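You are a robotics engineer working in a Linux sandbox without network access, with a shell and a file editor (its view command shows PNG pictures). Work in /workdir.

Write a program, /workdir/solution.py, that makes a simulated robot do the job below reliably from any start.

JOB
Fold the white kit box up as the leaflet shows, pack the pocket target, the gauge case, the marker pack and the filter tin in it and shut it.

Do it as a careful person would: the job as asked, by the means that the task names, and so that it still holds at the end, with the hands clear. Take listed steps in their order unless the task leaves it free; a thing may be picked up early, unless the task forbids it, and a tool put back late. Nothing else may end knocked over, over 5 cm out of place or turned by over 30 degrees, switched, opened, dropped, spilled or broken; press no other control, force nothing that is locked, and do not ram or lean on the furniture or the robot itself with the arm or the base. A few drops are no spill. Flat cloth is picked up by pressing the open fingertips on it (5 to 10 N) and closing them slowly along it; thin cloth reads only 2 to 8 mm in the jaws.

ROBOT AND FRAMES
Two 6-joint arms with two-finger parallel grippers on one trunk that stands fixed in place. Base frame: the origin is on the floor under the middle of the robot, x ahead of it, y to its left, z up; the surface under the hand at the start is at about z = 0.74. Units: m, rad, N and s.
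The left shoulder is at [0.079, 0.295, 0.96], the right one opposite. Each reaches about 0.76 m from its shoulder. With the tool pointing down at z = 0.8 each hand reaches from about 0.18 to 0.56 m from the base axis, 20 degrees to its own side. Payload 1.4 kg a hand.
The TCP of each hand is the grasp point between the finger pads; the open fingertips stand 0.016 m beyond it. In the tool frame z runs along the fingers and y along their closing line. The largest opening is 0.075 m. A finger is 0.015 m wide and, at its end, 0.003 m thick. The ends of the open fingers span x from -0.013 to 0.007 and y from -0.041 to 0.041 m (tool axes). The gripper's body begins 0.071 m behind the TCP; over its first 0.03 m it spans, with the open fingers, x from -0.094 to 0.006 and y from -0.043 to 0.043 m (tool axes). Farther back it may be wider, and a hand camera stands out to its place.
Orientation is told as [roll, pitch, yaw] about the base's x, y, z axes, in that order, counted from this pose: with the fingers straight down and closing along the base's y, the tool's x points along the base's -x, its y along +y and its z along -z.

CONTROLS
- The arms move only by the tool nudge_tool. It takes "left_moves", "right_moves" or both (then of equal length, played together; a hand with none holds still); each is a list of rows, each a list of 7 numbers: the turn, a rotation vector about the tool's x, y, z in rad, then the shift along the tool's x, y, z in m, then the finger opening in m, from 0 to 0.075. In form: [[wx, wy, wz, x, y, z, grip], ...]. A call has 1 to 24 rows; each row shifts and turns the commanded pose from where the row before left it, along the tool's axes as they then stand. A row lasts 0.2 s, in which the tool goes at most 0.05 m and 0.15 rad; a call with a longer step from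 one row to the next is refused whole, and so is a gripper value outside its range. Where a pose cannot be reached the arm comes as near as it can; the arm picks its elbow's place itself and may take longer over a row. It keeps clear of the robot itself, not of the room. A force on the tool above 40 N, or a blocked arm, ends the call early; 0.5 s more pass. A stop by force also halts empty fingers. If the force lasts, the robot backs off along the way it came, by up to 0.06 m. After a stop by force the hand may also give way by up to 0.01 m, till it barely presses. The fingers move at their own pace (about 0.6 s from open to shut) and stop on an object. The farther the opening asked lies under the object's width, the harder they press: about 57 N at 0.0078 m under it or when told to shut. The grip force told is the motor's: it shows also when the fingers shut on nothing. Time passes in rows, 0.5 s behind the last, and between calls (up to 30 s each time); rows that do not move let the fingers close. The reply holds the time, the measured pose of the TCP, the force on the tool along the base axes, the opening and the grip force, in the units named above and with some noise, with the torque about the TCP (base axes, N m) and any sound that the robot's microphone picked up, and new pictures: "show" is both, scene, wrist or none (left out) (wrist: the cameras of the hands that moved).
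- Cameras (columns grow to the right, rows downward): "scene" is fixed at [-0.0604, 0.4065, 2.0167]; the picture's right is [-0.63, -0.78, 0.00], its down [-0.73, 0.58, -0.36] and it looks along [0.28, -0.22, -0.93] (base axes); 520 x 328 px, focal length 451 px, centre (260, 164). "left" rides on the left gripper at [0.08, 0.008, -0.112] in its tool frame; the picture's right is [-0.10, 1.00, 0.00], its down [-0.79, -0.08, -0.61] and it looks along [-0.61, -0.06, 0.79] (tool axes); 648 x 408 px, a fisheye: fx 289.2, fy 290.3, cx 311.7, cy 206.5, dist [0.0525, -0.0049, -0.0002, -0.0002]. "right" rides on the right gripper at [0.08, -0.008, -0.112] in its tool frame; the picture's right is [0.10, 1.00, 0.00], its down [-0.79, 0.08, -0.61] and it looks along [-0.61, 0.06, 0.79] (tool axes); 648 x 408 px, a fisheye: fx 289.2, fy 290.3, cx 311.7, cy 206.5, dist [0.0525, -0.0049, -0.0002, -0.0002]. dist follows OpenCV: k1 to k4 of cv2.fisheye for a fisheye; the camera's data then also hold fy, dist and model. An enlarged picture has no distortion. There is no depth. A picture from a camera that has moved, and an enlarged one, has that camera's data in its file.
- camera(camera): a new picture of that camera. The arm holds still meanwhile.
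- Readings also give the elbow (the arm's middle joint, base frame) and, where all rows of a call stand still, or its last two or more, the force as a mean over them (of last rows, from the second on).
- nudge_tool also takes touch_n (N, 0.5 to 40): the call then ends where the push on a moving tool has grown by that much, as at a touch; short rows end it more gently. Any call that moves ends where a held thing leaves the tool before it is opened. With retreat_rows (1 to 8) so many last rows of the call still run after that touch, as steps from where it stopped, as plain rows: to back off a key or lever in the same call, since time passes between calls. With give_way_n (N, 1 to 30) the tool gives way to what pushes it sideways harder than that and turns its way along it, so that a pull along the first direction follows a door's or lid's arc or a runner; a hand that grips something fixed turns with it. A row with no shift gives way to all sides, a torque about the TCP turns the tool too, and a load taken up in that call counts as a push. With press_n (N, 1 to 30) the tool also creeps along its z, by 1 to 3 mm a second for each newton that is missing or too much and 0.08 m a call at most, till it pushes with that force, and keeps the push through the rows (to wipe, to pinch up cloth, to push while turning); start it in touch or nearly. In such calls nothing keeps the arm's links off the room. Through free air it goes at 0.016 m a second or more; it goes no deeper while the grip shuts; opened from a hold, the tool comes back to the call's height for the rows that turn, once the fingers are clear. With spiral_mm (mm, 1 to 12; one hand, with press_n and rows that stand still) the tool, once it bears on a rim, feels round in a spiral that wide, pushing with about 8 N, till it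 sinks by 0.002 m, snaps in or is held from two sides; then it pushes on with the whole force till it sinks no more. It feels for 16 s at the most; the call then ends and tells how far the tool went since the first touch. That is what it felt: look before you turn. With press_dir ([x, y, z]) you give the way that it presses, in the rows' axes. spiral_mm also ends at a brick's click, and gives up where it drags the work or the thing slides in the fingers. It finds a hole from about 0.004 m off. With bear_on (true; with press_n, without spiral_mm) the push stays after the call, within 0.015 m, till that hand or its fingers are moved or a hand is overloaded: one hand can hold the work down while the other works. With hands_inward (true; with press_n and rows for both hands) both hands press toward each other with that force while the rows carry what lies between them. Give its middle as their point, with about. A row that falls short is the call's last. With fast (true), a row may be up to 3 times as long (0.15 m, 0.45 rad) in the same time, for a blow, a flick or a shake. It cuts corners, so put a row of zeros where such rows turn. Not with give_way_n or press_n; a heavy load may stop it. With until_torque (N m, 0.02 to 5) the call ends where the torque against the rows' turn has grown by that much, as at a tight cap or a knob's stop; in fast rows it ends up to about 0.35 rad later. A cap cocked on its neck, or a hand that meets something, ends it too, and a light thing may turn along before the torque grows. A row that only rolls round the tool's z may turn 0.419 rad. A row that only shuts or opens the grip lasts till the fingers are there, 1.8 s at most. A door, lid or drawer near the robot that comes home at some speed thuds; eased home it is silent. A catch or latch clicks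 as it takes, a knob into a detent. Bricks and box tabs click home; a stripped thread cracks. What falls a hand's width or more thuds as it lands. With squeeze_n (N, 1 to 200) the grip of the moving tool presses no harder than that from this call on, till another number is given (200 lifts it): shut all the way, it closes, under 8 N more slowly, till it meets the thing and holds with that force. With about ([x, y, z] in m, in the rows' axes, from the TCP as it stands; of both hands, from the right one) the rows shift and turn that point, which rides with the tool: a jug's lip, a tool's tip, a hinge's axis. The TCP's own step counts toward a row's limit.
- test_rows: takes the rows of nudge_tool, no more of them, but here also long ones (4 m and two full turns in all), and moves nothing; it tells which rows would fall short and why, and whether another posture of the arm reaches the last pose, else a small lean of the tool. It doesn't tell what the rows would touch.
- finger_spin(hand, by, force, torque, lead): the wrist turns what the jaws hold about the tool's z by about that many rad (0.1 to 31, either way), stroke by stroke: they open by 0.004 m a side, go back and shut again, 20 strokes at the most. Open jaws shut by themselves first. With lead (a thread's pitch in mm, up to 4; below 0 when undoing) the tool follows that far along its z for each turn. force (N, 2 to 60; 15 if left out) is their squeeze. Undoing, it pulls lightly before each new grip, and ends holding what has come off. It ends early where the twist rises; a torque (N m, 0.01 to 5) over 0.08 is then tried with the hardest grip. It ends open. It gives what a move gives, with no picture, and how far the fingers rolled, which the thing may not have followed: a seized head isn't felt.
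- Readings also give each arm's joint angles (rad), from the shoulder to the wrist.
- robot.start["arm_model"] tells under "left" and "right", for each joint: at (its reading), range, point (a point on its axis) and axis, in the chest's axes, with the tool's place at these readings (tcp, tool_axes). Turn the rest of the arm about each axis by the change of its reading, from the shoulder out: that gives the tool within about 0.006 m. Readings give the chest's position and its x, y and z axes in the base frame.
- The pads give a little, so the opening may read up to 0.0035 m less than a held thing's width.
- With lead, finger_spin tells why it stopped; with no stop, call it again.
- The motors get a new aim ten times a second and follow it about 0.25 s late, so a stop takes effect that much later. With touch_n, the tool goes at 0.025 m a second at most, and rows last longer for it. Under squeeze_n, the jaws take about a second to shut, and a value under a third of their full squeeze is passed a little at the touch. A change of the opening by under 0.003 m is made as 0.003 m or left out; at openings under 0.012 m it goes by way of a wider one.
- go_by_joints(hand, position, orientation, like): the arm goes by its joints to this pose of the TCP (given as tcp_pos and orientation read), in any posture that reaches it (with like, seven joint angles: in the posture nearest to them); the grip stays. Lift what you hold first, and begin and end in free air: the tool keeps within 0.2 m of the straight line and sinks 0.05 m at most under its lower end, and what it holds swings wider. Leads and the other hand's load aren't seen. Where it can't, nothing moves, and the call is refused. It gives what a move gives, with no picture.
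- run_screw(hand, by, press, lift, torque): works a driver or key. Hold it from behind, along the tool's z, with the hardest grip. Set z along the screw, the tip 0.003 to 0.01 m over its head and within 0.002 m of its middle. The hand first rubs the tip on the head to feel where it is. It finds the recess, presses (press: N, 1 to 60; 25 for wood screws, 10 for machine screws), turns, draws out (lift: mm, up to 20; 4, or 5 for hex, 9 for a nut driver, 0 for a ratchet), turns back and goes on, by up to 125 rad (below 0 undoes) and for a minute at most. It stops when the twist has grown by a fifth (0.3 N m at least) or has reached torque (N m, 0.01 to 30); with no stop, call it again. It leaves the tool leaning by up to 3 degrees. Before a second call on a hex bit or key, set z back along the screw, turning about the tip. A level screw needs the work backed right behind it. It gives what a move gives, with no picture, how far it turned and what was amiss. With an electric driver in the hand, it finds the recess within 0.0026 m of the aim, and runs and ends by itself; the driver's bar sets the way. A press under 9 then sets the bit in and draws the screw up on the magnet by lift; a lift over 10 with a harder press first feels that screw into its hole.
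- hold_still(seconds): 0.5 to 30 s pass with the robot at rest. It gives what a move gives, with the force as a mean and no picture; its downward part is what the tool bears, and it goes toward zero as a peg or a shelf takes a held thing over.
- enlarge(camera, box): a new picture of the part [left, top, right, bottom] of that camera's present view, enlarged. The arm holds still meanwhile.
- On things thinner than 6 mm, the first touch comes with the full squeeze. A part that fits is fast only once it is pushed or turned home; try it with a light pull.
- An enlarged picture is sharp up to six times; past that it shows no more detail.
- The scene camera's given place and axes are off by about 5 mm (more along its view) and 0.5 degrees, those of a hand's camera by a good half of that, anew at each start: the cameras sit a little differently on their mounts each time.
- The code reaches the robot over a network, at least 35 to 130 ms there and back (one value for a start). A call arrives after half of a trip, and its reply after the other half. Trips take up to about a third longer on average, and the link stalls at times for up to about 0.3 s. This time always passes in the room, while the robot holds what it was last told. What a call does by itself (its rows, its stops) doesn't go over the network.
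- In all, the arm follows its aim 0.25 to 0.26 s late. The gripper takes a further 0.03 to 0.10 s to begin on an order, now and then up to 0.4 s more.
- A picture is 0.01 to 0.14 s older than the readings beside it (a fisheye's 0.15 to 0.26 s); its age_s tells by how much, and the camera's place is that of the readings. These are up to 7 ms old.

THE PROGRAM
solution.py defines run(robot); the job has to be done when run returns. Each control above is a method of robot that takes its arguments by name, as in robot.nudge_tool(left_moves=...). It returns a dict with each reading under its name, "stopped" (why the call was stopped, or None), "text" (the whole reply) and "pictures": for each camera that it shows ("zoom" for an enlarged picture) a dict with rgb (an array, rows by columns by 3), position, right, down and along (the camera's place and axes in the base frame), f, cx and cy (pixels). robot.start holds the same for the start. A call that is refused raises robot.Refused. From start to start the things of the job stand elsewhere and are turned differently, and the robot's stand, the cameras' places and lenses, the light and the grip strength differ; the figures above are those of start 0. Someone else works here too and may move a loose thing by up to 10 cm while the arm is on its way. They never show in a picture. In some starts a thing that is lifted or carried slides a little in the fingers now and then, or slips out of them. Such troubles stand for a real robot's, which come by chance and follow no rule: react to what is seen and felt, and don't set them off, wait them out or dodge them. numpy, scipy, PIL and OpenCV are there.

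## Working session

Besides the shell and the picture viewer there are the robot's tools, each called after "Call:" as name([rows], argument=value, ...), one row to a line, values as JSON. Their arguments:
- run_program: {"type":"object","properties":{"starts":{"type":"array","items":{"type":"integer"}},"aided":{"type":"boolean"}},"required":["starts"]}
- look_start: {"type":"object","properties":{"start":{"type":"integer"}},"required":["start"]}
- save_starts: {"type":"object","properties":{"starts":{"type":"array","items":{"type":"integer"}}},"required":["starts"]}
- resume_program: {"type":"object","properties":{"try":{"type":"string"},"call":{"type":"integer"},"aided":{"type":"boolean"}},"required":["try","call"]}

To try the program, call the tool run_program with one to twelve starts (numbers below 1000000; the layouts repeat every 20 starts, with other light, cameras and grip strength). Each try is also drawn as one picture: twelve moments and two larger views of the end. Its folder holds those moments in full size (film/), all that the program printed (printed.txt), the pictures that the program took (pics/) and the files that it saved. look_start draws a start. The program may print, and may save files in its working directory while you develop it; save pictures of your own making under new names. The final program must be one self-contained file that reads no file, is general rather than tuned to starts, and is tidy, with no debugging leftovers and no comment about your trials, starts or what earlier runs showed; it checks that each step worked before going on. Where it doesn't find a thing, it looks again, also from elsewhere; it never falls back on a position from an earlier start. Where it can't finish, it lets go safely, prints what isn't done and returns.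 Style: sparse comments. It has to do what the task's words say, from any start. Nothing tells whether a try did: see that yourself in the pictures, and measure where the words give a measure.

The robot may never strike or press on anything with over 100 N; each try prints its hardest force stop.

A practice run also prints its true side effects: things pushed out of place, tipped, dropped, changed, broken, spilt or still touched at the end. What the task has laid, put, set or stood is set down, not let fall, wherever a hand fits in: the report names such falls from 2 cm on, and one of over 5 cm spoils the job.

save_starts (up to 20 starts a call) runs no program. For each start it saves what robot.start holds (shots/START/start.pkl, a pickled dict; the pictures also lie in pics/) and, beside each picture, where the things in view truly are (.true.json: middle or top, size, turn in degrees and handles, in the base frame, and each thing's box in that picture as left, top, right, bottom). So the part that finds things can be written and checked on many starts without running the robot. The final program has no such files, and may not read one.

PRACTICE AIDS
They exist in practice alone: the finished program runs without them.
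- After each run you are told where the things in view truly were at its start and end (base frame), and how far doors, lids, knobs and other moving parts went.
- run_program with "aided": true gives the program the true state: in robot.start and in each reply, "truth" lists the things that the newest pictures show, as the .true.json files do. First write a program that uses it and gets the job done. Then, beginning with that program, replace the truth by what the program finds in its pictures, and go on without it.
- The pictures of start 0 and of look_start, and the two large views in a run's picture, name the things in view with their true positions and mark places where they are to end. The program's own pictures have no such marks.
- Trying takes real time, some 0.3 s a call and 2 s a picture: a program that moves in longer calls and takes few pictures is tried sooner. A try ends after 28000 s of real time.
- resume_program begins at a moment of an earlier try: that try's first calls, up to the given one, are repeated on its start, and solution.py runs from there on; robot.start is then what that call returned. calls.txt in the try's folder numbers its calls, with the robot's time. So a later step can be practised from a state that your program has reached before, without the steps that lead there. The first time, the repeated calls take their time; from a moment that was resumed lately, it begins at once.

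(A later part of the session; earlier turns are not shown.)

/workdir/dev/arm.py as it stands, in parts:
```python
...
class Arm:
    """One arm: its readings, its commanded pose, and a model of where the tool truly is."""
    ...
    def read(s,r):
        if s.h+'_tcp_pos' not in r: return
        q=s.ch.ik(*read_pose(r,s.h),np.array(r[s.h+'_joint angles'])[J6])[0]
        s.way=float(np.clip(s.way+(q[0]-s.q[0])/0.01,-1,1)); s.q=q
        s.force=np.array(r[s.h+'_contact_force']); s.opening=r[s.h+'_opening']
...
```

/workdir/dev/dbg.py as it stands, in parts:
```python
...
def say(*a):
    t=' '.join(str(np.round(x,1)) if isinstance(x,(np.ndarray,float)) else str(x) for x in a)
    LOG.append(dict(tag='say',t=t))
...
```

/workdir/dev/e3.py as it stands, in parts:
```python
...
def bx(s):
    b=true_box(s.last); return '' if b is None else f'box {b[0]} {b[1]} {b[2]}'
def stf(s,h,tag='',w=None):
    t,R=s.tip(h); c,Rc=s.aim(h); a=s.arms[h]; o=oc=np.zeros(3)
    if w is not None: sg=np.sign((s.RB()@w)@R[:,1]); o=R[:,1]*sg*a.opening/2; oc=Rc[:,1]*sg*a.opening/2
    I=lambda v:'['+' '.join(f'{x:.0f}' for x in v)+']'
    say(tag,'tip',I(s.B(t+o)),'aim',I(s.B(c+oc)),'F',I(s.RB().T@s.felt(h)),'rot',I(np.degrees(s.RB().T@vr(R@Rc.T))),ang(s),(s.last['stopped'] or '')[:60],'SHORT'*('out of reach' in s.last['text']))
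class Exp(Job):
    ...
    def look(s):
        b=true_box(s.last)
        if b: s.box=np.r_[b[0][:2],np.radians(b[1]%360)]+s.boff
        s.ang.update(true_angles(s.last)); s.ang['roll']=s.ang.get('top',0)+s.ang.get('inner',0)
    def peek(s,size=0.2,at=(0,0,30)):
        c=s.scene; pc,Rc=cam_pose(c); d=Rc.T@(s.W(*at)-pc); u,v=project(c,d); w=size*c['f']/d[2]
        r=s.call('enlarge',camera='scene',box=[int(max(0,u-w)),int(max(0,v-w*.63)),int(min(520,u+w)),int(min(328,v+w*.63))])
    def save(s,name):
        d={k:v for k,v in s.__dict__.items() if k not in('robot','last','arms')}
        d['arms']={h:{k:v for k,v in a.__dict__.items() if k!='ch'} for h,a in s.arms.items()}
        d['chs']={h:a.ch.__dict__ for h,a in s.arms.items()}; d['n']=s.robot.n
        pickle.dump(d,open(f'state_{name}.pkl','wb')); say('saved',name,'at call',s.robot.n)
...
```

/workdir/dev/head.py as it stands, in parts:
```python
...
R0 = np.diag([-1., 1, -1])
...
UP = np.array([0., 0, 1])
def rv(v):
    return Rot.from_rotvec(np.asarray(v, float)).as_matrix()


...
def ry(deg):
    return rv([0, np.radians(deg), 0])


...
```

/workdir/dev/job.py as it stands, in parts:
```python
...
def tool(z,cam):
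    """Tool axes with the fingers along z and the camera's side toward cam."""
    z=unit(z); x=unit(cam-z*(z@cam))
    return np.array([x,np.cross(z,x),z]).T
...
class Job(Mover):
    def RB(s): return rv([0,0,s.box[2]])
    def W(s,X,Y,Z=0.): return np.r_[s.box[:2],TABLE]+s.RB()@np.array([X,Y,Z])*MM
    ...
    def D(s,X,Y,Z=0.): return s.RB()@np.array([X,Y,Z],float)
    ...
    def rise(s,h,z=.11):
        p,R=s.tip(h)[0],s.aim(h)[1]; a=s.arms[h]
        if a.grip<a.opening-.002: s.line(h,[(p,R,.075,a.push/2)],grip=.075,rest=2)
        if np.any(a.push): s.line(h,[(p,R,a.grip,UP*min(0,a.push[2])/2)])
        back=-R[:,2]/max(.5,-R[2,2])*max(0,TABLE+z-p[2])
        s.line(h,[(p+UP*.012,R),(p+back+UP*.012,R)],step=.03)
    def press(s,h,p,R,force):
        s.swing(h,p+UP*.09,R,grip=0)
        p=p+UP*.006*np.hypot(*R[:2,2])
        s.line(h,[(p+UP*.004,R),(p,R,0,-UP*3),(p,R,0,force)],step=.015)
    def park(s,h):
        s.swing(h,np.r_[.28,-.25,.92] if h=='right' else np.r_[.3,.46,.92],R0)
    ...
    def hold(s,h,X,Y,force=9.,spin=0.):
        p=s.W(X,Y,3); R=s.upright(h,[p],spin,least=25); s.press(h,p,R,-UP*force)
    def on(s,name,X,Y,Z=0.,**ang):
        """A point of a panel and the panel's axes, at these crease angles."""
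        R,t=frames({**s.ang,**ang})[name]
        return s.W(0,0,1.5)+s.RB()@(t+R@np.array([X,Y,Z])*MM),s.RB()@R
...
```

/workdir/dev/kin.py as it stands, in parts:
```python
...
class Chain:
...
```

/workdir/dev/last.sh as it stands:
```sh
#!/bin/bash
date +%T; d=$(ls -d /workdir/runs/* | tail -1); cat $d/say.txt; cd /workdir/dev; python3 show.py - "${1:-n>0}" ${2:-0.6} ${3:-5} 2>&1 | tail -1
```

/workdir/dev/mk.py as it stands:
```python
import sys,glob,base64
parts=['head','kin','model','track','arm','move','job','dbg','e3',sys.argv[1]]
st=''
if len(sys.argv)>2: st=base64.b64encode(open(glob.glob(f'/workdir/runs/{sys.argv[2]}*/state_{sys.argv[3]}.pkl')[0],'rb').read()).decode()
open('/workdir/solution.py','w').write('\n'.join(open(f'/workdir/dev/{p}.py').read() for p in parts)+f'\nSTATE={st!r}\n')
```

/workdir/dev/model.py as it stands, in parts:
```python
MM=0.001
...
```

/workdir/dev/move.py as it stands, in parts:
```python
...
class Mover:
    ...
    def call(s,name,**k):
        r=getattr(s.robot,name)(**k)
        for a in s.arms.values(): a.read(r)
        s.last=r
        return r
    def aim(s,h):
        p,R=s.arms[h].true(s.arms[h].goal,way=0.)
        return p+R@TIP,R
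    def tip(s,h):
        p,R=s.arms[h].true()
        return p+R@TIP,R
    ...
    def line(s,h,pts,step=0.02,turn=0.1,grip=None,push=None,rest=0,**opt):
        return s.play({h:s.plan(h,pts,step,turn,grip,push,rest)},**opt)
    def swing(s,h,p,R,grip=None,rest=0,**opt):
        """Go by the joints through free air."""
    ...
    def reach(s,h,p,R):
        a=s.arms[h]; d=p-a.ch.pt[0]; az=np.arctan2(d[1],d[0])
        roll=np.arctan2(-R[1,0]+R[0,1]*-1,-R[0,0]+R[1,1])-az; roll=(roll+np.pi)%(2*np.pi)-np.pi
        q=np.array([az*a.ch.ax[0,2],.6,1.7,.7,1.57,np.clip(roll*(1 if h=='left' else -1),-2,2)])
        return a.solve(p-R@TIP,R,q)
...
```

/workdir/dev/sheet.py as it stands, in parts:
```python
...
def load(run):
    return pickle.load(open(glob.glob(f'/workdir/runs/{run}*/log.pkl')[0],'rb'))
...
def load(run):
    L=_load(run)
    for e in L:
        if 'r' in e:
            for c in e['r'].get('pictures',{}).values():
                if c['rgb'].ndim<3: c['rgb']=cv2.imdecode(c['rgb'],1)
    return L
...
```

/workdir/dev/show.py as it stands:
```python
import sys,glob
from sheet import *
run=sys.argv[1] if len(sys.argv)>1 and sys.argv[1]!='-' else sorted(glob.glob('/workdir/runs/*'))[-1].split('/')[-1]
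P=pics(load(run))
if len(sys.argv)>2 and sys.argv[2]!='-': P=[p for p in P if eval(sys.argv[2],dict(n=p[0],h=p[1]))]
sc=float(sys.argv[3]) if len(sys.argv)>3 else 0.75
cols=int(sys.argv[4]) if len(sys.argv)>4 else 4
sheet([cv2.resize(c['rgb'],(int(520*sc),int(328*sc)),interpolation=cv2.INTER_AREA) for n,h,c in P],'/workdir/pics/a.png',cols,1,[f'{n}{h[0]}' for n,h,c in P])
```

Call:
resume_program(try="070_start13", call=183, aided=true)

```text
start 13: the program ran to its end; ended at 577 s after 103 calls; force stops 0; side effects: kit box flap is still touched; picture: runs/078_start13/film.png
truly, at the start (base frame, m): white kit box middle [0.402, 0.173, 0.741], turned 176.0 degrees; pocket target middle [0.343, -0.234, 0.752], turned -90.0 degrees; white kit box inside top [0.402, 0.171, 0.743], turned 176.0 degrees; gauge case middle [0.343, -0.31, 0.754], turned -90.0 degrees; marker pack middle [0.447, -0.234, 0.753], turned -90.0 degrees; filter tin middle [0.447, -0.31, 0.753], turned -90.0 degrees; kit goods tray middle [0.395, -0.272, 0.746], turned -90.0 degrees; white kit box lid flap middle [0.377, -0.144, 0.741], turned to 0.0 degrees (shut 90.0, open 0.0); white kit box right back ear middle [0.278, 0.072, 0.741], turned to 0.0 degrees (shut 90.0, open 0.0); white kit box right lid wing middle [0.28, -0.038, 0.741], turned to 0.0 degrees (shut 90.0, open 0.0); white kit box right side middle [0.287, 0.182, 0.741], turned to 0.0 degrees (shut 90.0, open 0.0); white kit box back wall middle [0.393, 0.062, 0.741], turned to -0.0 degrees (shut 90.0, open 0.0); white kit box lid middle [0.385, -0.043, 0.741], turned to 0.0 degrees (shut 90.0, open 0.0); white kit box left lid wing middle [0.49, -0.054, 0.741], turned to 0.0 degrees (shut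 90.0, open 0.0); white kit box right front ear middle [0.296, 0.294, 0.741], turned to -0.0 degrees (shut 90.0, open 0.0); white kit box left back ear middle [0.509, 0.054, 0.741], turned to 0.0 degrees (shut 90.0, open 0.0)
truly, at the end (base frame, m): white kit box middle [0.378, 0.049, 0.742], turned -1.0 degrees; pocket target middle [0.343, -0.234, 0.752], turned -90.0 degrees; white kit box inside top [0.378, 0.051, 0.743], turned -1.0 degrees; gauge case middle [0.343, -0.31, 0.754], turned -90.0 degrees; marker pack middle [0.447, -0.234, 0.753], turned -90.0 degrees; filter tin middle [0.447, -0.31, 0.753], turned -90.0 degrees; white kit box lid flap middle [0.385, 0.347, 0.761], turned to 89.0 degrees (shut 90.0, open 0.0); white kit box lid middle [0.383, 0.265, 0.741], turned to -0.0 degrees (shut 90.0, open 0.0); white kit box right lid wing middle [0.467, 0.267, 0.76], turned to 100.9 degrees (shut 90.0, open 0.0); white kit box left lid wing middle [0.299, 0.27, 0.76], turned to 99.9 degrees (shut 90.0, open 0.0); white kit box back wall middle [0.381, 0.16, 0.742], turned to -0.0 degrees (shut 90.0, open 0.0); white kit box right back ear middle [0.445, 0.135, 0.765], turned to 82.4 degrees (shut 90.0, open 0.0); white kit box left back ear middle [0.316, 0.138, 0.765], turned to 81.5 degrees (shut 90.0, open 0.0); kit goods tray middle [0.395, -0.272, 0.746], turned -90.0 degrees; white kit box wall top middle [0.377, -0.034, 0.79], turned to 80.3 degrees (shut 90.0, open 0.0); white kit box front wall middle [0.377, -0.038, 0.766], turned to 89.5 degrees (shut 90.0, open 0.0)
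truly, parts that move: white kit box lid flap turns from 90 (shut) to 0 (open) degrees: 0 at the start, -0.1 to 127.3 on the way, 89 at the end; white kit box right back ear turns from 90 (shut) to 0 (open) degrees: 0 at the start, -44.4 to 158 on the way, 82.4 at the end; white kit box right lid wing turns from 90 (shut) to 0 (open) degrees: 0 at the start, 0 to 172 on the way, 100.9 at the end; white kit box right side turns from 90 (shut) to 0 (open) degrees: 0 at the start, 0 to 90.5 on the way, 90.1 at the end; white kit box back wall turns from 90 (shut) to 0 (open) degrees: -0 at the start, -1.5 to 0.4 on the way, -0 at the end; white kit box lid turns from 90 (shut) to 0 (open) degrees: 0 at the start, -0.3 to 0.2 on the way, -0 at the end; white kit box left lid wing turns from 90 (shut) to 0 (open) degrees: 0 at the start, 0 to 167.5 on the way, 99.9 at the end; white kit box right front ear turns from 90 (shut) to 0 (open) degrees: -0 at the start, -0 to 89.6 on the way, 89.6 at the end
```

```bash
cd /workdir/dev; ./last.sh "n>0" 1 3
```

```text
04:24:47
resync right [-0.3  0.1  0.6] [-1.1 -0.5 -1.5]
off tip [93 2 77] aim [92 0 78] F [0 -1 2] rot [0 -0 0] top=80.8 sideL=90.4  
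at 0 tip [120 112 33] aim [118 111 33] F [-0 -1 -1] rot [0 -0 0]   
in 0.0021 box [0.38, 0.324, 0.742] -180.0 0 tip [89 123 32] aim [88 122 34] F [0 -0 2] rot [0 -0 -0] bearR=4.2  
turned box [0.38, 0.324, 0.742] -180.0 0 tip [78 49 33] aim [78 47 34] F [0 -1 2] rot [0 -0 0] bearR=158.0 back=-0.9  
off box [0.38, 0.324, 0.742] -180.0 0 tip [55 86 83] aim [53 85 84] F [-0 -0 1] rot [0 -0 -0] bearR=83.1 back=-0.1  
at 0 tip [-118 111 30] aim [-118 111 33] F [0 -0 1] rot [-0 -0 -0]   
in 0.0021 box [0.381, 0.324, 0.742] -180.0 0 tip [-91 121 33] aim [-88 122 34] F [1 -0 1] rot [-0 1 0] bearL=5.7  
turned box [0.381, 0.324, 0.742] -180.0 0 tip [-77 46 32] aim [-78 47 34] F [-0 -0 1] rot [0 1 4] bearL=154.8  
off box [0.381, 0.324, 0.742] -180.0 0 tip [-50 83 82] aim [-53 85 84] F [-0 0 1] rot [-0 -1 0] bearL=82.2  
saved ears at call 217
off tip [91 45 79] aim [91 45 78] F [0 0 -1] rot [-0 0 0]   
box [0.378, 0.075, 0.741] 0.0 0
saved turned at call 227
lever wingR 0.4 48.0 open 46.0 50.5 45.0 49.4 11.7 [ 4.5 -0.3 15.8] wingR=22.2
lever wingR 0.4 48.0 open 46.0 50.5 29.4 46.9 0.0 [ 5.  -0.1  6.5] wingR=11.4
   11.4 box [0.377, 0.075, 0.742] 0.0 0
at 83.0 tip [108 228 6] aim [110 230 6] F [0 0 1] rot [0 0 -0]   
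in 0.0211 6.4 tip [111 228 8] aim [112 230 4] F [1 0 -5] rot [0 0 0] wingR=17.6  
up 0.0049 tip [97 228 32] aim [87 230 26] F [1 1 -6] rot [-0 -2 1] wingR=68.9  
turned 0.0312 122.0 box [0.376, 0.075, 0.742] 0.0 0 tip [53 231 27] aim [70 230 28] F [3 2 -17] rot [-0 3 1] wingR=120.0  
flat 0.50 0.0127 16.4 box [0.376, 0.075, 0.742] 0.0 0 tip [38 230 5] aim [60 230 20] F [-1 0 -8] rot [-0 5 1] wingR=166.3  
flat 1.00 0.0177 1.0 box [0.376, 0.075, 0.742] 0.0 0 tip [39 229 4] aim [56 230 16] F [-1 -0 -7] rot [-0 4 0] wingR=172.0  
held tip [39 229 4] aim [56 230 16] F [-1 -0 -7] rot [-1 4 0]   
off tip [83 227 72] aim [84 230 72] F [-0 0 1] rot [-1 0 -0] wingR=103.0  
   103.0 box [0.376, 0.075, 0.742] 0.0 0
lever wingL 0.1 48.0 open 51.2 50.5 49.7 49.4 13.4 [-4.8 -0.7 21.4] wingL=24.7
lever wingL 0.1 48.0 open 51.2 50.5 32.8 46.9 0.0 [-2.7 -0.9 19.8] wingL=19.2
   19.2 box [0.377, 0.074, 0.742] 0.0 0
at 71.0 tip [-110 228 10] aim [-111 230 11] F [1 0 -0] rot [0 1 -0] wingL=18.4  
in 0.0148 26.7 tip [-117 229 8] aim [-112 230 7] F [8 4 -23] rot [0 2 0] wingL=25.7  
up 0.0021 tip [-90 229 29] aim [-87 230 27] F [0 1 -10] rot [0 2 0] wingL=90.8  
turned 0.0275 122.0 box [0.375, 0.073, 0.742] -1.0 0 tip [-67 228 23] aim [-72 230 25] F [2 1 -12] rot [0 -0 -0] wingL=122.2  
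flat 0.50 0.0122 4.5 box [0.375, 0.071, 0.742] -2.0 0 tip [-48 227 9] aim [-62 230 17] F [1 1 -11] rot [-1 -2 -1] wingL=160.9  
flat 1.00 0.0213 0.4 box [0.375, 0.071, 0.742] -2.0 0 tip [-46 227 7] aim [-58 230 15] F [0 0 -10] rot [-1 -1 -0] wingL=167.5  
held tip [-46 227 7] aim [-58 230 15] F [0 0 -9] rot [-1 -1 -0]   
off tip [-85 229 67] aim [-85 230 69] F [0 0 -1] rot [-0 1 0] wingL=100.0  
   100.0 box [0.375, 0.071, 0.742] -2.0 0
saved wings at call 269
lever flap 0.5 48.0 open 50.7 49.2 49.4 48.1 13.5 [ 2.3  3.2 20.4] flap=24.1
lever flap 0.5 48.0 open 50.7 49.2 43.2 45.6 5.3 [ 0.   2.1 20.5] flap=46.7
   10.9 box [0.374, 0.054, 0.741] -2.0 0
at 65.0 tip [1 330 9] aim [-0 328 11] F [0 -1 -3] rot [0 1 0] flap=10.9 wingR=100.9 bearL=81.5  
in 0.0094 29.0 tip [0 330 9] aim [-0 327 7] F [0 -1 -6] rot [0 1 -0] flap=15.7  
up 0.0021 tip [2 297 36] aim [-0 298 26] F [-0 2 -12] rot [-0 0 -0] flap=85.5  
turned 0.0345 128.0 tip [1 273 28] aim [-0 276 29] F [0 4 -6] rot [0 1 0] flap=127.3  
saved flap at call 286
0.0
```

```bash
cd /workdir/dev; cat > z1.py <<'EOF'
def goods(s):
    return {t['name']:t for t in s.last.get('truth',[]) if t['name'] in ('pocket target','gauge case','marker pack','filter tin')}
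def relook(s): s.call('camera',camera='scene'); s.look()
def lift_lid(s,h,r,last=60.):
    cam=s.D(-1,0)
    def pose(b,f,M=0.,T=0.):
        p,R=s.on('flap',0,297.7+r/MM,back=b,lid=0.,flap=f); t=np.radians(b)
        return p,tool(-R[:,1],cam),0.,np.r_[s.D(0,-np.sin(t),np.cos(t))*M/.21+s.D(0,np.cos(t),np.sin(t))*T,0,0,0]
    for b in np.linspace(0,last,7)[1:]:
        s.line(h,[pose(u,90-35*u/last,.2,4) for u in np.linspace(b-last/6,b,3)[1:]],rest=1); stf(s,h,f'lift {b} {bx(s)}')
    s.call('hold_still',seconds=5)
    s.line(h,[pose(u,65,0.) for u in np.linspace(last,last*.55,4)[1:]],rest=1); stf(s,h,'down')
    p,R=s.aim(h); s.line(h,[(p,R,.04)],grip=.04,rest=1); s.line(h,[(p-R[:,2]*.04,R)]); stf(s,h,'off')
def main(s):
    h='left'; relook(s); G=goods(s)
    s.hold('right',0,0,12)
    lift_lid(s,h,.03)
    s.rise('right'); s.swing(h,np.r_[.3,.5,.98],R0); s.park('right'); relook(s); say(s.ang,bx(s)); s.save('lifted')
    h='right'
    for name,(X,Y) in (('pocket target',(-46,33)),('gauge case',(-46,-27)),('marker pack',(46,33)),('filter tin',(46,-27))):
        t=G[name]; p=np.array(t['centre']); p[2]=.744+.004
        R=tool(-UP,np.r_[-1.,0,0]); s.swing(h,p+UP*.07,R,grip=.062); s.line(h,[(p,R)],rest=1); s.line(h,[(p,R,0.)],grip=0,rest=5,squeeze_n=20); a=s.arms[h]
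        say(name,a.opening/MM,s.last[h+'_grasp_force'])
        q=s.W(X,Y,7.5); Q=s.RB()@R
        s.line(h,[(p+UP*.075,R),(q+UP*.075,Q),(q+UP*.01,Q),(q,Q)],step=.025,rest=2); stf(s,h,'put')
        s.line(h,[(q,Q,a.opening+.012)],grip=a.opening+.012,rest=2); s.line(h,[(q+UP*.075,Q)],squeeze_n=200)
    s.park(h); relook(s); say(goods(s)); s.save('packed'); s.peek(.3,(0,100,0))
EOF
python3 mk.py z1 078 flap
```

```text
(no output)
```

Call:
resume_program(try="078_start13", call=286, aided=true)

```text
start 13: the program ran to its end; ended at 645 s after 33 calls; force stops 0; side effects: kit markers is still touched; picture: runs/079_start13/film.png
truly, at the start (base frame, m): white kit box middle [0.402, 0.173, 0.741], turned 176.0 degrees; pocket target middle [0.343, -0.234, 0.752], turned -90.0 degrees; white kit box inside top [0.402, 0.171, 0.743], turned 176.0 degrees; gauge case middle [0.343, -0.31, 0.754], turned -90.0 degrees; marker pack middle [0.447, -0.234, 0.753], turned -90.0 degrees; filter tin middle [0.447, -0.31, 0.753], turned -90.0 degrees; kit goods tray middle [0.395, -0.272, 0.746], turned -90.0 degrees; white kit box lid flap middle [0.377, -0.144, 0.741], turned to 0.0 degrees (shut 90.0, open 0.0); white kit box right back ear middle [0.278, 0.072, 0.741], turned to 0.0 degrees (shut 90.0, open 0.0); white kit box right lid wing middle [0.28, -0.038, 0.741], turned to 0.0 degrees (shut 90.0, open 0.0); white kit box right side middle [0.287, 0.182, 0.741], turned to 0.0 degrees (shut 90.0, open 0.0); white kit box back wall middle [0.393, 0.062, 0.741], turned to -0.0 degrees (shut 90.0, open 0.0); white kit box lid middle [0.385, -0.043, 0.741], turned to 0.0 degrees (shut 90.0, open 0.0); white kit box left lid wing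 middle [0.49, -0.054, 0.741], turned to 0.0 degrees (shut 90.0, open 0.0); white kit box right front ear middle [0.296, 0.294, 0.741], turned to -0.0 degrees (shut 90.0, open 0.0); white kit box left back ear middle [0.509, 0.054, 0.741], turned to 0.0 degrees (shut 90.0, open 0.0)
truly, at the end (base frame, m): white kit box middle [0.379, 0.049, 0.741], turned -1.0 degrees; pocket target middle [0.325, -0.249, 0.752], turned -90.0 degrees; white kit box inside top [0.379, 0.051, 0.743], turned -1.0 degrees; gauge case middle [0.334, 0.02, 0.753], turned -91.0 degrees; marker pack middle [0.447, -0.232, 0.753], turned -90.0 degrees; filter tin middle [0.447, -0.31, 0.753], turned -90.0 degrees; kit goods tray middle [0.395, -0.272, 0.746], turned -90.0 degrees; white kit box front wall middle [0.377, -0.038, 0.766], turned to 89.5 degrees (shut 90.0, open 0.0); white kit box wall top middle [0.377, -0.034, 0.79], turned to 80.2 degrees (shut 90.0, open 0.0); white kit box inner wall middle [0.377, -0.03, 0.767], turned to 98.8 degrees (shut 90.0, open 0.0); white kit box lid flap middle [0.385, 0.342, 0.817], turned to 66.3 degrees (shut 90.0, open 0.0); white kit box right side middle [0.47, 0.047, 0.766], turned to 89.1 degrees (shut 90.0, open 0.0); white kit box left lid wing middle [0.299, 0.261, 0.795], turned to 99.8 degrees (shut 90.0, open 0.0); white kit box left side middle [0.287, 0.051, 0.766], turned to 88.9 degrees (shut 90.0, open 0.0); kit box leaflet middle [0.674, -0.004, 0.873], turned -100.0 degrees; white kit box lid middle [0.383, 0.261, 0.776], turned to -1.3 degrees (shut 90.0, open 0.0)
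truly, parts that move: white kit box lid flap turns from 90 (shut) to 0 (open) degrees: 0 at the start, -0.1 to 127.3 on the way, 66.3 at the end; white kit box right back ear turns from 90 (shut) to 0 (open) degrees: 0 at the start, -44.4 to 158 on the way, 83.1 at the end; white kit box right lid wing turns from 90 (shut) to 0 (open) degrees: 0 at the start, 0 to 172 on the way, 100.9 at the end; white kit box right side turns from 90 (shut) to 0 (open) degrees: 0 at the start, 0 to 90.5 on the way, 89.1 at the end; white kit box back wall turns from 90 (shut) to 0 (open) degrees: -0 at the start, -1.5 to 48.3 on the way, 16.4 at the end; white kit box lid turns from 90 (shut) to 0 (open) degrees: 0 at the start, -1.3 to 12.6 on the way, -1.3 at the end; white kit box left lid wing turns from 90 (shut) to 0 (open) degrees: 0 at the start, 0 to 167.5 on the way, 99.8 at the end; white kit box right front ear turns from 90 (shut) to 0 (open) degrees: -0 at the start, -0 to 89.6 on the way, 89.6 at the end
```

```bash
cd /workdir/dev; ./last.sh "n>0" 1 3
```

```text
04:30:54
lift 10.0 box [0.378, 0.049, 0.741] -1.0 0 tip [3 296 68] aim [-0 292 68] F [-0 3 -2] rot [1 0 0] flap=83.6 lid=4.1  
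lift 20.0 box [0.378, 0.049, 0.741] -1.0 0 tip [2 285 102] aim [-0 281 103] F [0 3 0] rot [0 1 1] flap=77.1 lid=8.3 back=11.4  
lift 30.0 box [0.379, 0.049, 0.741] -1.0 0 tip [2 267 135] aim [-0 263 136] F [0 3 -0] rot [1 1 1] flap=71.4 lid=12.1 back=18.3  
lift 40.0 box [0.379, 0.049, 0.741] -1.0 0 tip [2 244 165] aim [-0 240 166] F [0 2 1] rot [1 1 1] flap=65.9 sideL=89.1 sideR=89.3 bearL=82.6 back=27.9  
lift 50.0 box [0.379, 0.049, 0.741] -1.0 0 tip [2 216 192] aim [-0 212 191] F [0 1 2] rot [1 1 1] flap=59.4 bearL=84.6 back=39.1  
lift 60.0 box [0.379, 0.049, 0.741] -1.0 0 tip [2 185 210] aim [-0 179 212] F [1 -0 4] rot [1 0 0] flap=55.9 bearL=85.8 back=48.0  
down tip [3 261 143] aim [-0 259 146] F [-0 -0 -3] rot [1 1 -0] flap=68.6 lid=2.9 bearL=82.3 back=28.1  
off tip [2 254 184] aim [-0 254 186] F [-0 1 -5] rot [0 1 0] back=16.4 flap=66.3  
{'sideL': 88.9, 'fearL': 90.0, 'bearL': 81.5, 'front': 89.5, 'back': -0.0, 'top': 80.2, 'inner': 98.8, 'sideR': 90.1, 'fearR': 89.6, 'bearR': 82.4, 'wingR': 100.9, 'flap': 66.3, 'roll': 179.0, 'lid': -1.3, 'wingL': 99.8} box [0.379, 0.049, 0.741] -1.0 0
saved lifted at call 304
pocket target 0.5 3.7
put tip [-48 34 7] aim [-46 33 8] F [1 -0 -0] rot [-0 1 -0]   
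gauge case 41.9 16.6
put tip [-48 -28 4] aim [-46 -27 8] F [0 -0 0] rot [-0 1 -0]   
marker pack 43.7 15.9
^^^^^^^^^^^^^^^^^^^^^^^^^^^^^^^
  File "solution.py", line 354, in line
    return s.play({h:s.plan(h,pts,step,turn,grip,push,rest)},**opt)
                     ~~~~~~^^^^^^^^^^^^^^^^^^^^^^^^^^^^^^^^
  File "solution.py", line 350, in plan
    if e>0.002: raise Fault(f'the {h} hand cannot reach {np.round(pts[-1][0],3)} ({e:.3f})')
                ^^^^^^^^^^^^^^^^^^^^^^^^^^^^^^^^^^^^^^^^^^^^^^^^^^^^^^^^^^^^^^^^^^^^^^^^^^^^
<run_path>.Fault: the right hand cannot reach [0.426 0.079 0.747] (0.041)
```

```bash
cd /workdir/dev; cat > off.py <<'EOF'
import pickle,glob,numpy as np
G={}
exec('\n'.join(open(f'/workdir/dev/{p}.py').read() for p in ['head','kin','model','track','arm','move','job','dbg','e3']),G)
globals().update(G); np.set_printoptions(suppress=True,linewidth=200,precision=2)
def state(run,name):
    d=pickle.load(open(glob.glob(f'/workdir/runs/{run}*/state_{name}.pkl')[0],'rb')); s=Exp.__new__(Exp); d.pop('n'); arms=d.pop('arms'); chs=d.pop('chs'); s.__dict__.update(d); s.arms={}
    for h in arms:
        a=s.arms[h]=Arm.__new__(Arm); a.__dict__.update(arms[h]); a.ch=Chain.__new__(Chain); a.ch.__dict__.update(chs[h])
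    return s
EOF
cat > t13.py <<'EOF'
from off import *
s=state('078','flap'); a=s.arms['left']; print(a.ch.lo,a.ch.hi)
for box in ((.378,.049),(.36,.07),(.41,.02)):
  s.box=np.r_[box,0.]
  for b in (60,80,100):
    out=[]
    for tilt in (10,20,30,40,50):
        f=90+tilt-b; p,R=s.on('flap',0,327.7,back=b,lid=0.,flap=f)
        out.append([int(1e3*s.reach('left',p,rv(R[:,2]*np.radians(l))@tool(-R[:,1],s.D(-1,0)))[1]) for l in (-20,0,20,35)])
    print(box,b,np.round(p,2),out)
print(s.reach('left',p,tool(-R[:,1],s.D(-1,0))))
EOF
./py t13.py
```

```text
[-2.58 -1.54  0.03 -1.54  0.03 -2.06] [3.02 2.06 3.05 1.54 3.11 2.06]
(0.378, 0.049) 60 [0.38 0.22 0.94] [[67, 0, 0, 0], [91, 0, 0, 0], [132, 10, 0, 0], [167, 32, 0, 0], [272, 60, 0, 0]]
(0.378, 0.049) 80 [0.38 0.15 0.97] [[215, 16, 0, 0], [243, 40, 0, 0], [267, 71, 0, 0], [283, 189, 6, 0], [304, 236, 41, 0]]
(0.378, 0.049) 100 [0.38 0.08 0.97] [[229, 47, 0, 0], [222, 162, 0, 0], [189, 209, 25, 0], [294, 215, 76, 0], [224, 198, 202, 31]]
(0.36, 0.07) 60 [0.36 0.24 0.94] [[50, 0, 0, 0], [60, 0, 0, 0], [78, 0, 0, 0], [111, 15, 0, 0], [168, 39, 0, 0]]
(0.36, 0.07) 80 [0.36 0.17 0.97] [[104, 3, 0, 0], [227, 23, 0, 0], [244, 47, 0, 0], [250, 80, 0, 0], [280, 142, 24, 0]]
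(0.36, 0.07) 100 [0.36 0.1  0.97] [[183, 25, 0, 0], [257, 60, 0, 0], [272, 191, 7, 0], [291, 203, 45, 0], [314, 279, 102, 15]]
(0.41, 0.02) 60 [0.41 0.19 0.94] [[165, 0, 0, 0], [213, 16, 0, 0], [231, 40, 0, 0], [240, 73, 0, 0], [245, 198, 0, 0]]
(0.41, 0.02) 80 [0.41 0.12 0.97] [[150, 50, 0, 0], [303, 154, 0, 0], [190, 152, 0, 0], [199, 159, 36, 0], [232, 317, 91, 0]]
(0.41, 0.02) 100 [0.41 0.05 0.97] [[192, 142, 0, 0], [211, 154, 17, 0], [232, 180, 118, 0], [254, 206, 140, 13], [278, 234, 175, 84]]
(array([0.77, 1.23, 0.17, 1.84, 2.15, 0.94]), np.float64(0.23430841290952825))
```

```bash
cd /workdir/dev; cat > z1.py <<'EOF'
def goods(s):
    return {t['name']:t for t in s.last.get('truth',[]) if t['name'] in ('pocket target','gauge case','marker pack','filter tin')}
def relook(s): s.call('camera',camera='scene'); s.look()
def lift_lid(s,h,r,last=96.):
    cam=s.D(-1,0)
    def pose(b,f,M=0.,T=0.,g=0.):
        p,R=s.on('flap',0,297.7+r/MM,back=b,lid=0.,flap=f); t=np.radians(b)
        return p,rv(R[:,2]*np.radians(32))@tool(-R[:,1],cam),g,np.r_[s.D(0,-np.sin(t),np.cos(t))*M/.21+s.D(0,np.cos(t),np.sin(t))*T,0,0,0]
    p,R=s.aim(h); s.line(h,[(p,R,.02)],grip=.02,rest=1); s.line(h,[pose(0,80,g=.02)]); s.line(h,[pose(0,80)],grip=0,rest=3)
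    f=lambda u:80-55*u/last
    for b in np.linspace(0,last,7)[1:]:
        s.line(h,[pose(u,f(u),.2,4) for u in np.linspace(b-last/6,b,3)[1:]],rest=1); stf(s,h,f'lift {b} {bx(s)}')
    s.call('hold_still',seconds=8)
    s.line(h,[pose(u,f(u),0.) for u in np.linspace(last,last*.55,4)[1:]],rest=1); stf(s,h,'down')
    p,R=s.aim(h); s.line(h,[(p,R,.05)],grip=.05,rest=1); s.line(h,[(p-R[:,2]*.04,R)]); stf(s,h,'off')
def main(s):
    h='left'; relook(s)
    s.hold('right',0,0,12)
    lift_lid(s,h,.024)
    s.rise('right'); s.swing(h,np.r_[.3,.5,.98],R0); s.park('right'); relook(s); say(s.ang,bx(s)); s.save('lifted')
    h='right'
    for name,(X,Y) in (('pocket target',(-46,35)),('gauge case',(-46,-27)),('marker pack',(46,35)),('filter tin',(46,-27))):
        R=ry(-20)@R0
        t=goods(s).get(name) or dict(centre=s.G[name]); p=np.array(t['centre']); s.swing(h,p+UP*.07,R,grip=.066,rest=1,show='wrist')
        t=goods(s)[name]; p=np.array(t['centre']); p[2]=.744+.005
        s.line(h,[(p+UP*.05,R),(p,R)],rest=1); s.line(h,[(p,R,0.)],grip=0,rest=5,squeeze_n=20); a=s.arms[h]; f0=a.force
        q=s.W(X,Y,8.5); Q=s.RB()@R
        s.line(h,[(p+UP*.075,R),(q+UP*.075,Q),(q+UP*.01,Q),(q,Q)],step=.025,rest=2); stf(s,h,f'put {name} {a.opening}')
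        s.line(h,[(q,Q,a.opening+.012)],grip=a.opening+.012,rest=2); s.line(h,[(q+UP*.075,Q)],squeeze_n=200)
    s.park(h); relook(s); say([t['centre'] for t in goods(s).values()]); s.save('packed'); s.peek(.3,(0,100,0))
Exp.G={'pocket target':[.343,-.234,.752],'gauge case':[.343,-.31,.754],'marker pack':[.447,-.234,.753],'filter tin':[.447,-.31,.753]}
EOF
python3 mk.py z1 078 flap
```

```text
(no output)
```

Call:
resume_program(try="078_start13", call=286, aided=true)

```text
start 13: the program ran to its end; ended at 685 s after 48 calls; force stops 0; side effects: none; picture: runs/080_start13/film.png
truly, at the start (base frame, m): white kit box middle [0.402, 0.173, 0.741], turned 176.0 degrees; pocket target middle [0.343, -0.234, 0.752], turned -90.0 degrees; white kit box inside top [0.402, 0.171, 0.743], turned 176.0 degrees; gauge case middle [0.343, -0.31, 0.754], turned -90.0 degrees; marker pack middle [0.447, -0.234, 0.753], turned -90.0 degrees; filter tin middle [0.447, -0.31, 0.753], turned -90.0 degrees; kit goods tray middle [0.395, -0.272, 0.746], turned -90.0 degrees; white kit box lid flap middle [0.377, -0.144, 0.741], turned to 0.0 degrees (shut 90.0, open 0.0); white kit box right back ear middle [0.278, 0.072, 0.741], turned to 0.0 degrees (shut 90.0, open 0.0); white kit box right lid wing middle [0.28, -0.038, 0.741], turned to 0.0 degrees (shut 90.0, open 0.0); white kit box right side middle [0.287, 0.182, 0.741], turned to 0.0 degrees (shut 90.0, open 0.0); white kit box back wall middle [0.393, 0.062, 0.741], turned to -0.0 degrees (shut 90.0, open 0.0); white kit box lid middle [0.385, -0.043, 0.741], turned to 0.0 degrees (shut 90.0, open 0.0); white kit box left lid wing middle [0.49, -0.054, 0.741], turned to 0.0 degrees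 (shut 90.0, open 0.0); white kit box right front ear middle [0.296, 0.294, 0.741], turned to -0.0 degrees (shut 90.0, open 0.0); white kit box left back ear middle [0.509, 0.054, 0.741], turned to 0.0 degrees (shut 90.0, open 0.0)
truly, at the end (base frame, m): white kit box middle [0.378, 0.05, 0.741], turned -2.0 degrees; pocket target middle [0.348, -0.256, 0.752], turned -90.0 degrees; white kit box inside top [0.379, 0.052, 0.743], turned -2.0 degrees; gauge case middle [0.32, 0.024, 0.753], turned -92.0 degrees; marker pack middle [0.428, 0.08, 0.752], turned -93.0 degrees; filter tin middle [0.427, 0.02, 0.752], turned -92.0 degrees; kit goods tray middle [0.395, -0.272, 0.746], turned -90.0 degrees; white kit box lid flap middle [0.387, 0.304, 0.891], turned to 51.0 degrees (shut 90.0, open 0.0); white kit box wall top middle [0.376, -0.033, 0.79], turned to 80.2 degrees (shut 90.0, open 0.0); white kit box front wall middle [0.376, -0.037, 0.766], turned to 89.5 degrees (shut 90.0, open 0.0); white kit box inner wall middle [0.376, -0.029, 0.767], turned to 98.9 degrees (shut 90.0, open 0.0); white kit box left lid wing middle [0.301, 0.233, 0.838], turned to 99.8 degrees (shut 90.0, open 0.0); white kit box lid middle [0.385, 0.239, 0.821], turned to -0.7 degrees (shut 90.0, open 0.0); white kit box left side middle [0.286, 0.053, 0.766], turned to 88.7 degrees (shut 90.0, open 0.0); white kit box right lid wing middle [0.468, 0.227, 0.838], turned to 100.9 degrees (shut 90.0, open 0.0); white kit box right side middle [0.47, 0.047, 0.766], turned to 89.1 degrees (shut 90.0, open 0.0)
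truly, parts that move: white kit box lid flap turns from 90 (shut) to 0 (open) degrees: 0 at the start, 0 to 89 on the way, 51 at the end; white kit box right back ear turns from 90 (shut) to 0 (open) degrees: 0 at the start, 0 to 89.5 on the way, 84.8 at the end; white kit box right lid wing turns from 90 (shut) to 0 (open) degrees: 0 at the start, 0 to 100.9 on the way, 100.9 at the end; white kit box right side turns from 90 (shut) to 0 (open) degrees: 0 at the start, 0 to 90.1 on the way, 89.1 at the end; white kit box back wall turns from 90 (shut) to 0 (open) degrees: -0 at the start, -0 to 88.9 on the way, 38.4 at the end; white kit box lid turns from 90 (shut) to 0 (open) degrees: 0 at the start, -0.7 to 12 on the way, -0.7 at the end; white kit box left lid wing turns from 90 (shut) to 0 (open) degrees: 0 at the start, 0 to 99.9 on the way, 99.8 at the end; white kit box right front ear turns from 90 (shut) to 0 (open) degrees: -0 at the start, -0 to -0 on the way, -0 at the end
```

```bash
cd /workdir/dev; ./last.sh "n>0" 1 3
```

```text
04:35:21
lift 16.0 box [0.378, 0.049, 0.741] -1.0 0 tip [2 294 83] aim [-0 291 84] F [-0 3 3] rot [0 0 1] flap=69.5 lid=7.2 back=10.1  
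lift 32.0 box [0.379, 0.05, 0.741] -1.0 0 tip [4 267 137] aim [-0 264 137] F [-1 2 4] rot [0 0 0] flap=59.5 sideL=89.6 lid=11.9 back=22.3  
lift 48.0 box [0.379, 0.05, 0.741] -2.0 0 tip [5 225 182] aim [-0 223 182] F [-1 1 5] rot [0 0 0] flap=50.7 sideL=88.8 sideR=89.1 bearL=84.4 back=38.4 bearR=84.8  
lift 64.0 box [0.379, 0.05, 0.741] -2.0 0 tip [5 174 214] aim [-0 172 214] F [-1 -0 6] rot [0 0 0] flap=41.8 bearL=86.6 back=55.5 lid=10.5 bearR=86.8  
lift 80.0 box [0.379, 0.05, 0.741] -2.0 0 tip [5 113 231] aim [-0 113 231] F [-0 -1 4] rot [0 0 0] flap=32.6 back=72.9 bearL=88.2 lid=9.3 bearR=88.3  
lift 96.0 box [0.379, 0.05, 0.742] -2.0 1 tip [4 59 234] aim [-0 52 232] F [-1 -4 6] rot [1 1 0] flap=27.6 back=88.9 bearL=89.5 lid=5.3 bearR=89.5  
down tip [6 208 193] aim [-0 209 193] F [-0 -1 1] rot [1 0 -0] flap=50.7 lid=1.6 bearL=86.2 back=51.3 bearR=86.4  
off tip [-18 201 224] aim [-21 202 226] F [-1 -0 3] rot [-0 1 0] bearL=84.7 back=40.1 bearR=85.1  
{'sideL': 88.8, 'fearL': 90.0, 'bearL': 81.5, 'front': 89.5, 'back': -0.0, 'top': 80.2, 'inner': 98.8, 'sideR': 89.1, 'fearR': 89.6, 'bearR': 82.4, 'wingR': 100.9, 'flap': 51.0, 'roll': 179.0, 'lid': -0.0, 'wingL': 99.8} box [0.38, 0.05, 0.741] -2.0 0
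saved lifted at call 307
put pocket target 0.0 tip [-47 34 8] aim [-46 35 9] F [0 -0 1] rot [0 0 -0] lid=-0.0  
put gauge case 0.0416 tip [-43 -25 25] aim [-46 -27 9] F [2 2 -8] rot [1 -1 -0] back=38.5  
put marker pack 0.0434 tip [44 33 6] aim [46 35 9] F [0 -0 1] rot [-0 0 -0]   
put filter tin 0.0442 tip [45 -28 7] aim [46 -27 9] F [0 -0 1] rot [-0 0 0]   
[[0.348, -0.256, 0.752], [0.32, 0.024, 0.753], [0.428, 0.08, 0.752], [0.427, 0.02, 0.752]]
saved packed at call 333
```

```bash
cd /workdir/dev; cat > z3.py <<'EOF'
def relook(s): s.call('camera',camera='scene'); s.look()
def lean(s,lam,psi):
    R=tool(s.D(0,-np.sin(np.radians(lam)),-np.cos(np.radians(lam))),s.D(-1,0))
    return rv(-R[:,1]*np.radians(psi)*np.sign(np.cross(-R[:,1],R[:,2])@s.D(1,0)))@R
def push(s,phi,S=135.,N=1.2,V=0.,gap=0.):
    b=min(phi,90); d=max(0,27*np.tan(np.radians(67-phi)))+np.interp(phi,(100,150),(5,3))+gap
    p,R=s.on('lid',0,134.7+S,-d,back=b,lid=phi-b)
    return p,lean(s,np.interp(phi,(100,160),(35,25)),25),0.,R[:,2]*N-UP*V
def main(s):
    h='left'; relook(s)
    s.hold('right',0,0,10)
    w=push(s,38,gap=25); s.swing(h,w[0]+s.D(0,.02,.03),w[1],grip=0); s.line(h,[push(s,38,N=0,gap=15)],rest=1); stf(s,h,'at')
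    for phi in (50,65,80,95,110):
        s.line(h,[push(s,u) for u in np.linspace(phi-12,phi,3)],rest=1,show='scene' if phi==110 else None); stf(s,h,f'push {phi} {bx(s)}')
    s.save('up'); s.peek(.3,(0,0,80))
    a=s.arms['right']; p,R=s.tip('right')[0],s.aim('right')[1]
    s.line('right',[(p,R,0,-UP*2),(p-R[:,2]*.06,R),(s.W(0,-150,90),R)]); s.swing('right',s.W(0,-150,90),lean(s,-22,15))
    for phi,S in ((120,135),(130,130),(140,120),(150,105),(162,85)):
        s.line(h,[push(s,phi,S,N=.16/S/MM)],rest=1,step=.01); s.call('camera',camera='scene'); stf(s,h,f'push {phi} {bx(s)}')
    s.save('low'); s.peek(.25,(0,0,50))
EOF
sed -i "s/,show='scene' if phi==110 else None//" z3.py; python3 mk.py z3 080 packed
```

```text
(no output)
```

Call:
resume_program(try="080_start13", call=333, aided=true)

```text
start 13: the program ran to its end; ended at 701 s after 10 calls; force stops 0; side effects: kit box is still touched; kit box lid is still touched; kit box flap is still touched; picture: runs/081_start13/film.png
truly, at the start (base frame, m): white kit box middle [0.402, 0.173, 0.741], turned 176.0 degrees; pocket target middle [0.343, -0.234, 0.752], turned -90.0 degrees; white kit box inside top [0.402, 0.171, 0.743], turned 176.0 degrees; gauge case middle [0.343, -0.31, 0.754], turned -90.0 degrees; marker pack middle [0.447, -0.234, 0.753], turned -90.0 degrees; filter tin middle [0.447, -0.31, 0.753], turned -90.0 degrees; kit goods tray middle [0.395, -0.272, 0.746], turned -90.0 degrees; white kit box lid flap middle [0.377, -0.144, 0.741], turned to 0.0 degrees (shut 90.0, open 0.0); white kit box right back ear middle [0.278, 0.072, 0.741], turned to 0.0 degrees (shut 90.0, open 0.0); white kit box right lid wing middle [0.28, -0.038, 0.741], turned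 to 0.0 degrees (shut 90.0, open 0.0); white kit box right side middle [0.287, 0.182, 0.741], turned to 0.0 degrees (shut 90.0, open 0.0); white kit box back wall middle [0.393, 0.062, 0.741], turned to -0.0 degrees (shut 90.0, open 0.0); white kit box lid middle [0.385, -0.043, 0.741], turned to 0.0 degrees (shut 90.0, open 0.0); white kit box left lid wing middle [0.49, -0.054, 0.741], turned to 0.0 degrees (shut 90.0, open 0.0); white kit box right front ear middle [0.296, 0.294, 0.741], turned to -0.0 degrees (shut 90.0, open 0.0); white kit box left back ear middle [0.509, 0.054, 0.741], turned to 0.0 degrees (shut 90.0, open 0.0)
truly, at the end (base frame, m): white kit box middle [0.379, 0.05, 0.741], turned -2.0 degrees; pocket target middle [0.348, -0.256, 0.752], turned -90.0 degrees; white kit box inside top [0.379, 0.052, 0.743], turned -2.0 degrees; gauge case middle [0.321, 0.024, 0.753], turned -92.0 degrees; marker pack middle [0.428, 0.08, 0.752], turned -93.0 degrees; filter tin middle [0.427, 0.02, 0.752], turned -92.0 degrees; white kit box lid flap middle [0.38, 0.102, 0.969], turned to -1.0 degrees (shut 90.0, open 0.0); white kit box lid middle [0.381, 0.121, 0.87], turned to 10.4 degrees (shut 90.0, open 0.0); white kit box inner wall middle [0.376, -0.029, 0.767], turned to 98.9 degrees (shut 90.0, open 0.0); white kit box front wall middle [0.376, -0.037, 0.766], turned to 89.5 degrees (shut 90.0, open 0.0); white kit box wall top middle [0.376, -0.033, 0.79], turned to 80.1 degrees (shut 90.0, open 0.0); white kit box left side middle [0.287, 0.053, 0.766], turned to 88.7 degrees (shut 90.0, open 0.0); white kit box left front ear middle [0.313, -0.031, 0.766], turned to 89.6 degrees (shut 90.0, open 0.0); white kit box back wall middle [0.381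, 0.137, 0.766], turned to 90.5 degrees (shut 90.0, open 0.0); white kit box right side middle [0.47, 0.047, 0.766], turned to 89.1 degrees (shut 90.0, open 0.0); white kit box right lid wing middle [0.464, 0.1, 0.869], turned to 100.9 degrees (shut 90.0, open 0.0)
truly, parts that move: white kit box lid flap turns from 90 (shut) to 0 (open) degrees: 0 at the start, -1 to 89 on the way, -1 at the end; white kit box right back ear turns from 90 (shut) to 0 (open) degrees: 0 at the start, 0 to 89.5 on the way, 84.8 at the end; white kit box right lid wing turns from 90 (shut) to 0 (open) degrees: 0 at the start, 0 to 100.9 on the way, 100.9 at the end; white kit box right side turns from 90 (shut) to 0 (open) degrees: 0 at the start, 0 to 90.1 on the way, 89.1 at the end; white kit box back wall turns from 90 (shut) to 0 (open) degrees: -0 at the start, -0 to 90.5 on the way, 90.5 at the end; white kit box lid turns from 90 (shut) to 0 (open) degrees: 0 at the start, -0.7 to 12 on the way, 10.4 at the end; white kit box left lid wing turns from 90 (shut) to 0 (open) degrees: 0 at the start, 0 to 99.9 on the way, 99.8 at the end; white kit box right front ear turns from 90 (shut) to 0 (open) degrees: -0 at the start, -0 to -0 on the way, -0 at the end
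```

```bash
cd /workdir/dev; ./last.sh "h=='zoom'" 1.3 2
```

```text
04:38:55
at tip [2 252 82] aim [-0 252 87] F [-1 2 3] rot [0 1 0] top=80.1  
push 50 box [0.378, 0.05, 0.741] -2.0 0 tip [1 210 133] aim [-0 214 133] F [0 1 2] rot [-1 1 -0] lid=0.8 bearL=86.0  
push 65 box [0.379, 0.05, 0.741] -2.0 0 tip [4 166 166] aim [-0 169 165] F [0 0 1] rot [-1 1 -0] lid=2.9 back=63.6  
push 80 box [0.379, 0.05, 0.741] -2.0 0 tip [4 121 182] aim [-0 123 181] F [0 -0 1] rot [-1 1 -0] lid=4.4 back=77.6 bearL=88.5  
push 95 box [0.379, 0.05, 0.741] -2.0 0 tip [3 81 184] aim [-0 80 185] F [1 -3 -1] rot [0 1 0] flap=39.3 lid=6.0 back=88.9 bearL=89.5  
x(s)}')
    ~~~~~~^^^^^^^^^^^^^^^^^^^^^^^^^^^^^^^^^^^^^^^^^^^^^^^^^^^^^^^^^
  File "solution.py", line 354, in line
    return s.play({h:s.plan(h,pts,step,turn,grip,push,rest)},**opt)
           ~~~~~~^^^^^^^^^^^^^^^^^^^^^^^^^^^^^^^^^^^^^^^^^^^^^^^^^^
  File "solution.py", line 339, in play
    else: raise Fault(why)
          ^^^^^^^^^^^^^^^^
<run_path>.Fault: left hand out of reach, approached as far as the arm can: row 3 (row 3: the arm would meet the other arm; short by 0.005 m and 0.0 rad)

ValueError: max() iterable argument is empty
```

```bash
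cd /workdir/runs/081_start13; ls film; python3 -c "
from PIL import Image
import glob
f=sorted(glob.glob('film/*'))
for x in f[-3:]: print(x,Image.open(x).size)
"
```

```text
00_575s.png
01_607s.png
02_607s.png
03_639s.png
04_639s.png
05_675s.png
06_675s.png
07_685s.png
08_685s.png
09_685s.png
10_685s.png
11_701s.png
film/09_685s.png (640, 400)
film/10_685s.png (640, 400)
film/11_701s.png (640, 400)
```

View /workdir/runs/081_start13/film.png

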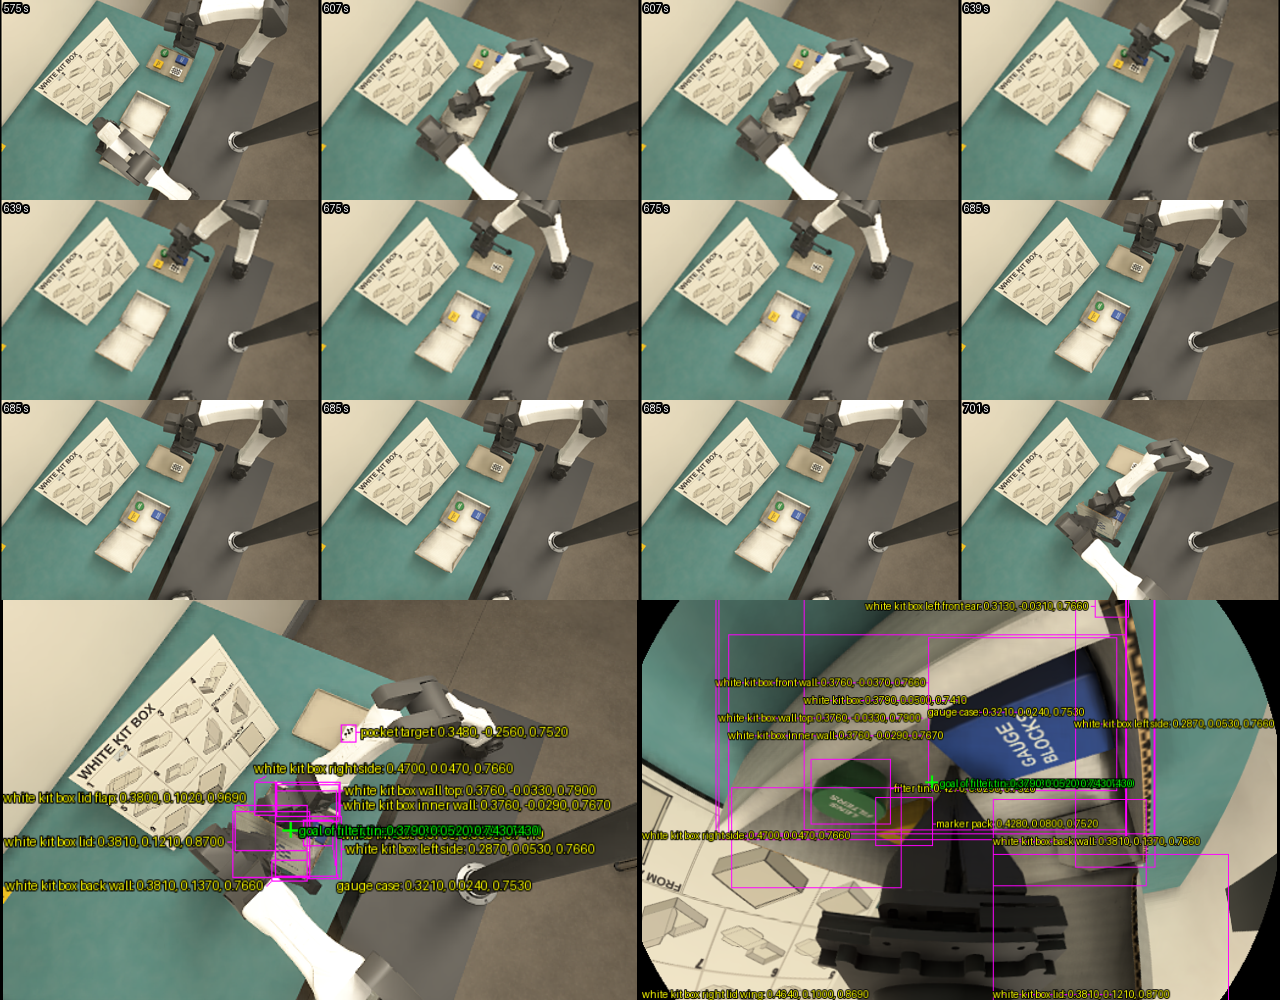

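```bash
cd /workdir/dev; python3 - <<'EOF'
s=open('z3.py').read()
s=s.replace("s.hold('right',0,0,10)","s.press('right',s.W(0,2,0),lean(s,-42,10),-UP*10)")
s=s.replace("(50,65,80,95,110)","(50,65,80,95,110,120)").replace("((120,135),(130,130)","((130,130)")
s=s.replace("(p-R[:,2]*.06,R),(s.W(0,-150,90),R)]); s.swing('right',s.W(0,-150,90),lean(s,-22,15))","(s.W(0,-30,45),R),(s.W(0,-60,70),R),(s.W(0,-150,80),R)]); s.swing('right',s.W(0,-150,80),lean(s,-22,15))")
open('z3.py','w').write(s)
EOF
python3 mk.py z3 080 packed
```

```text
(no output)
```

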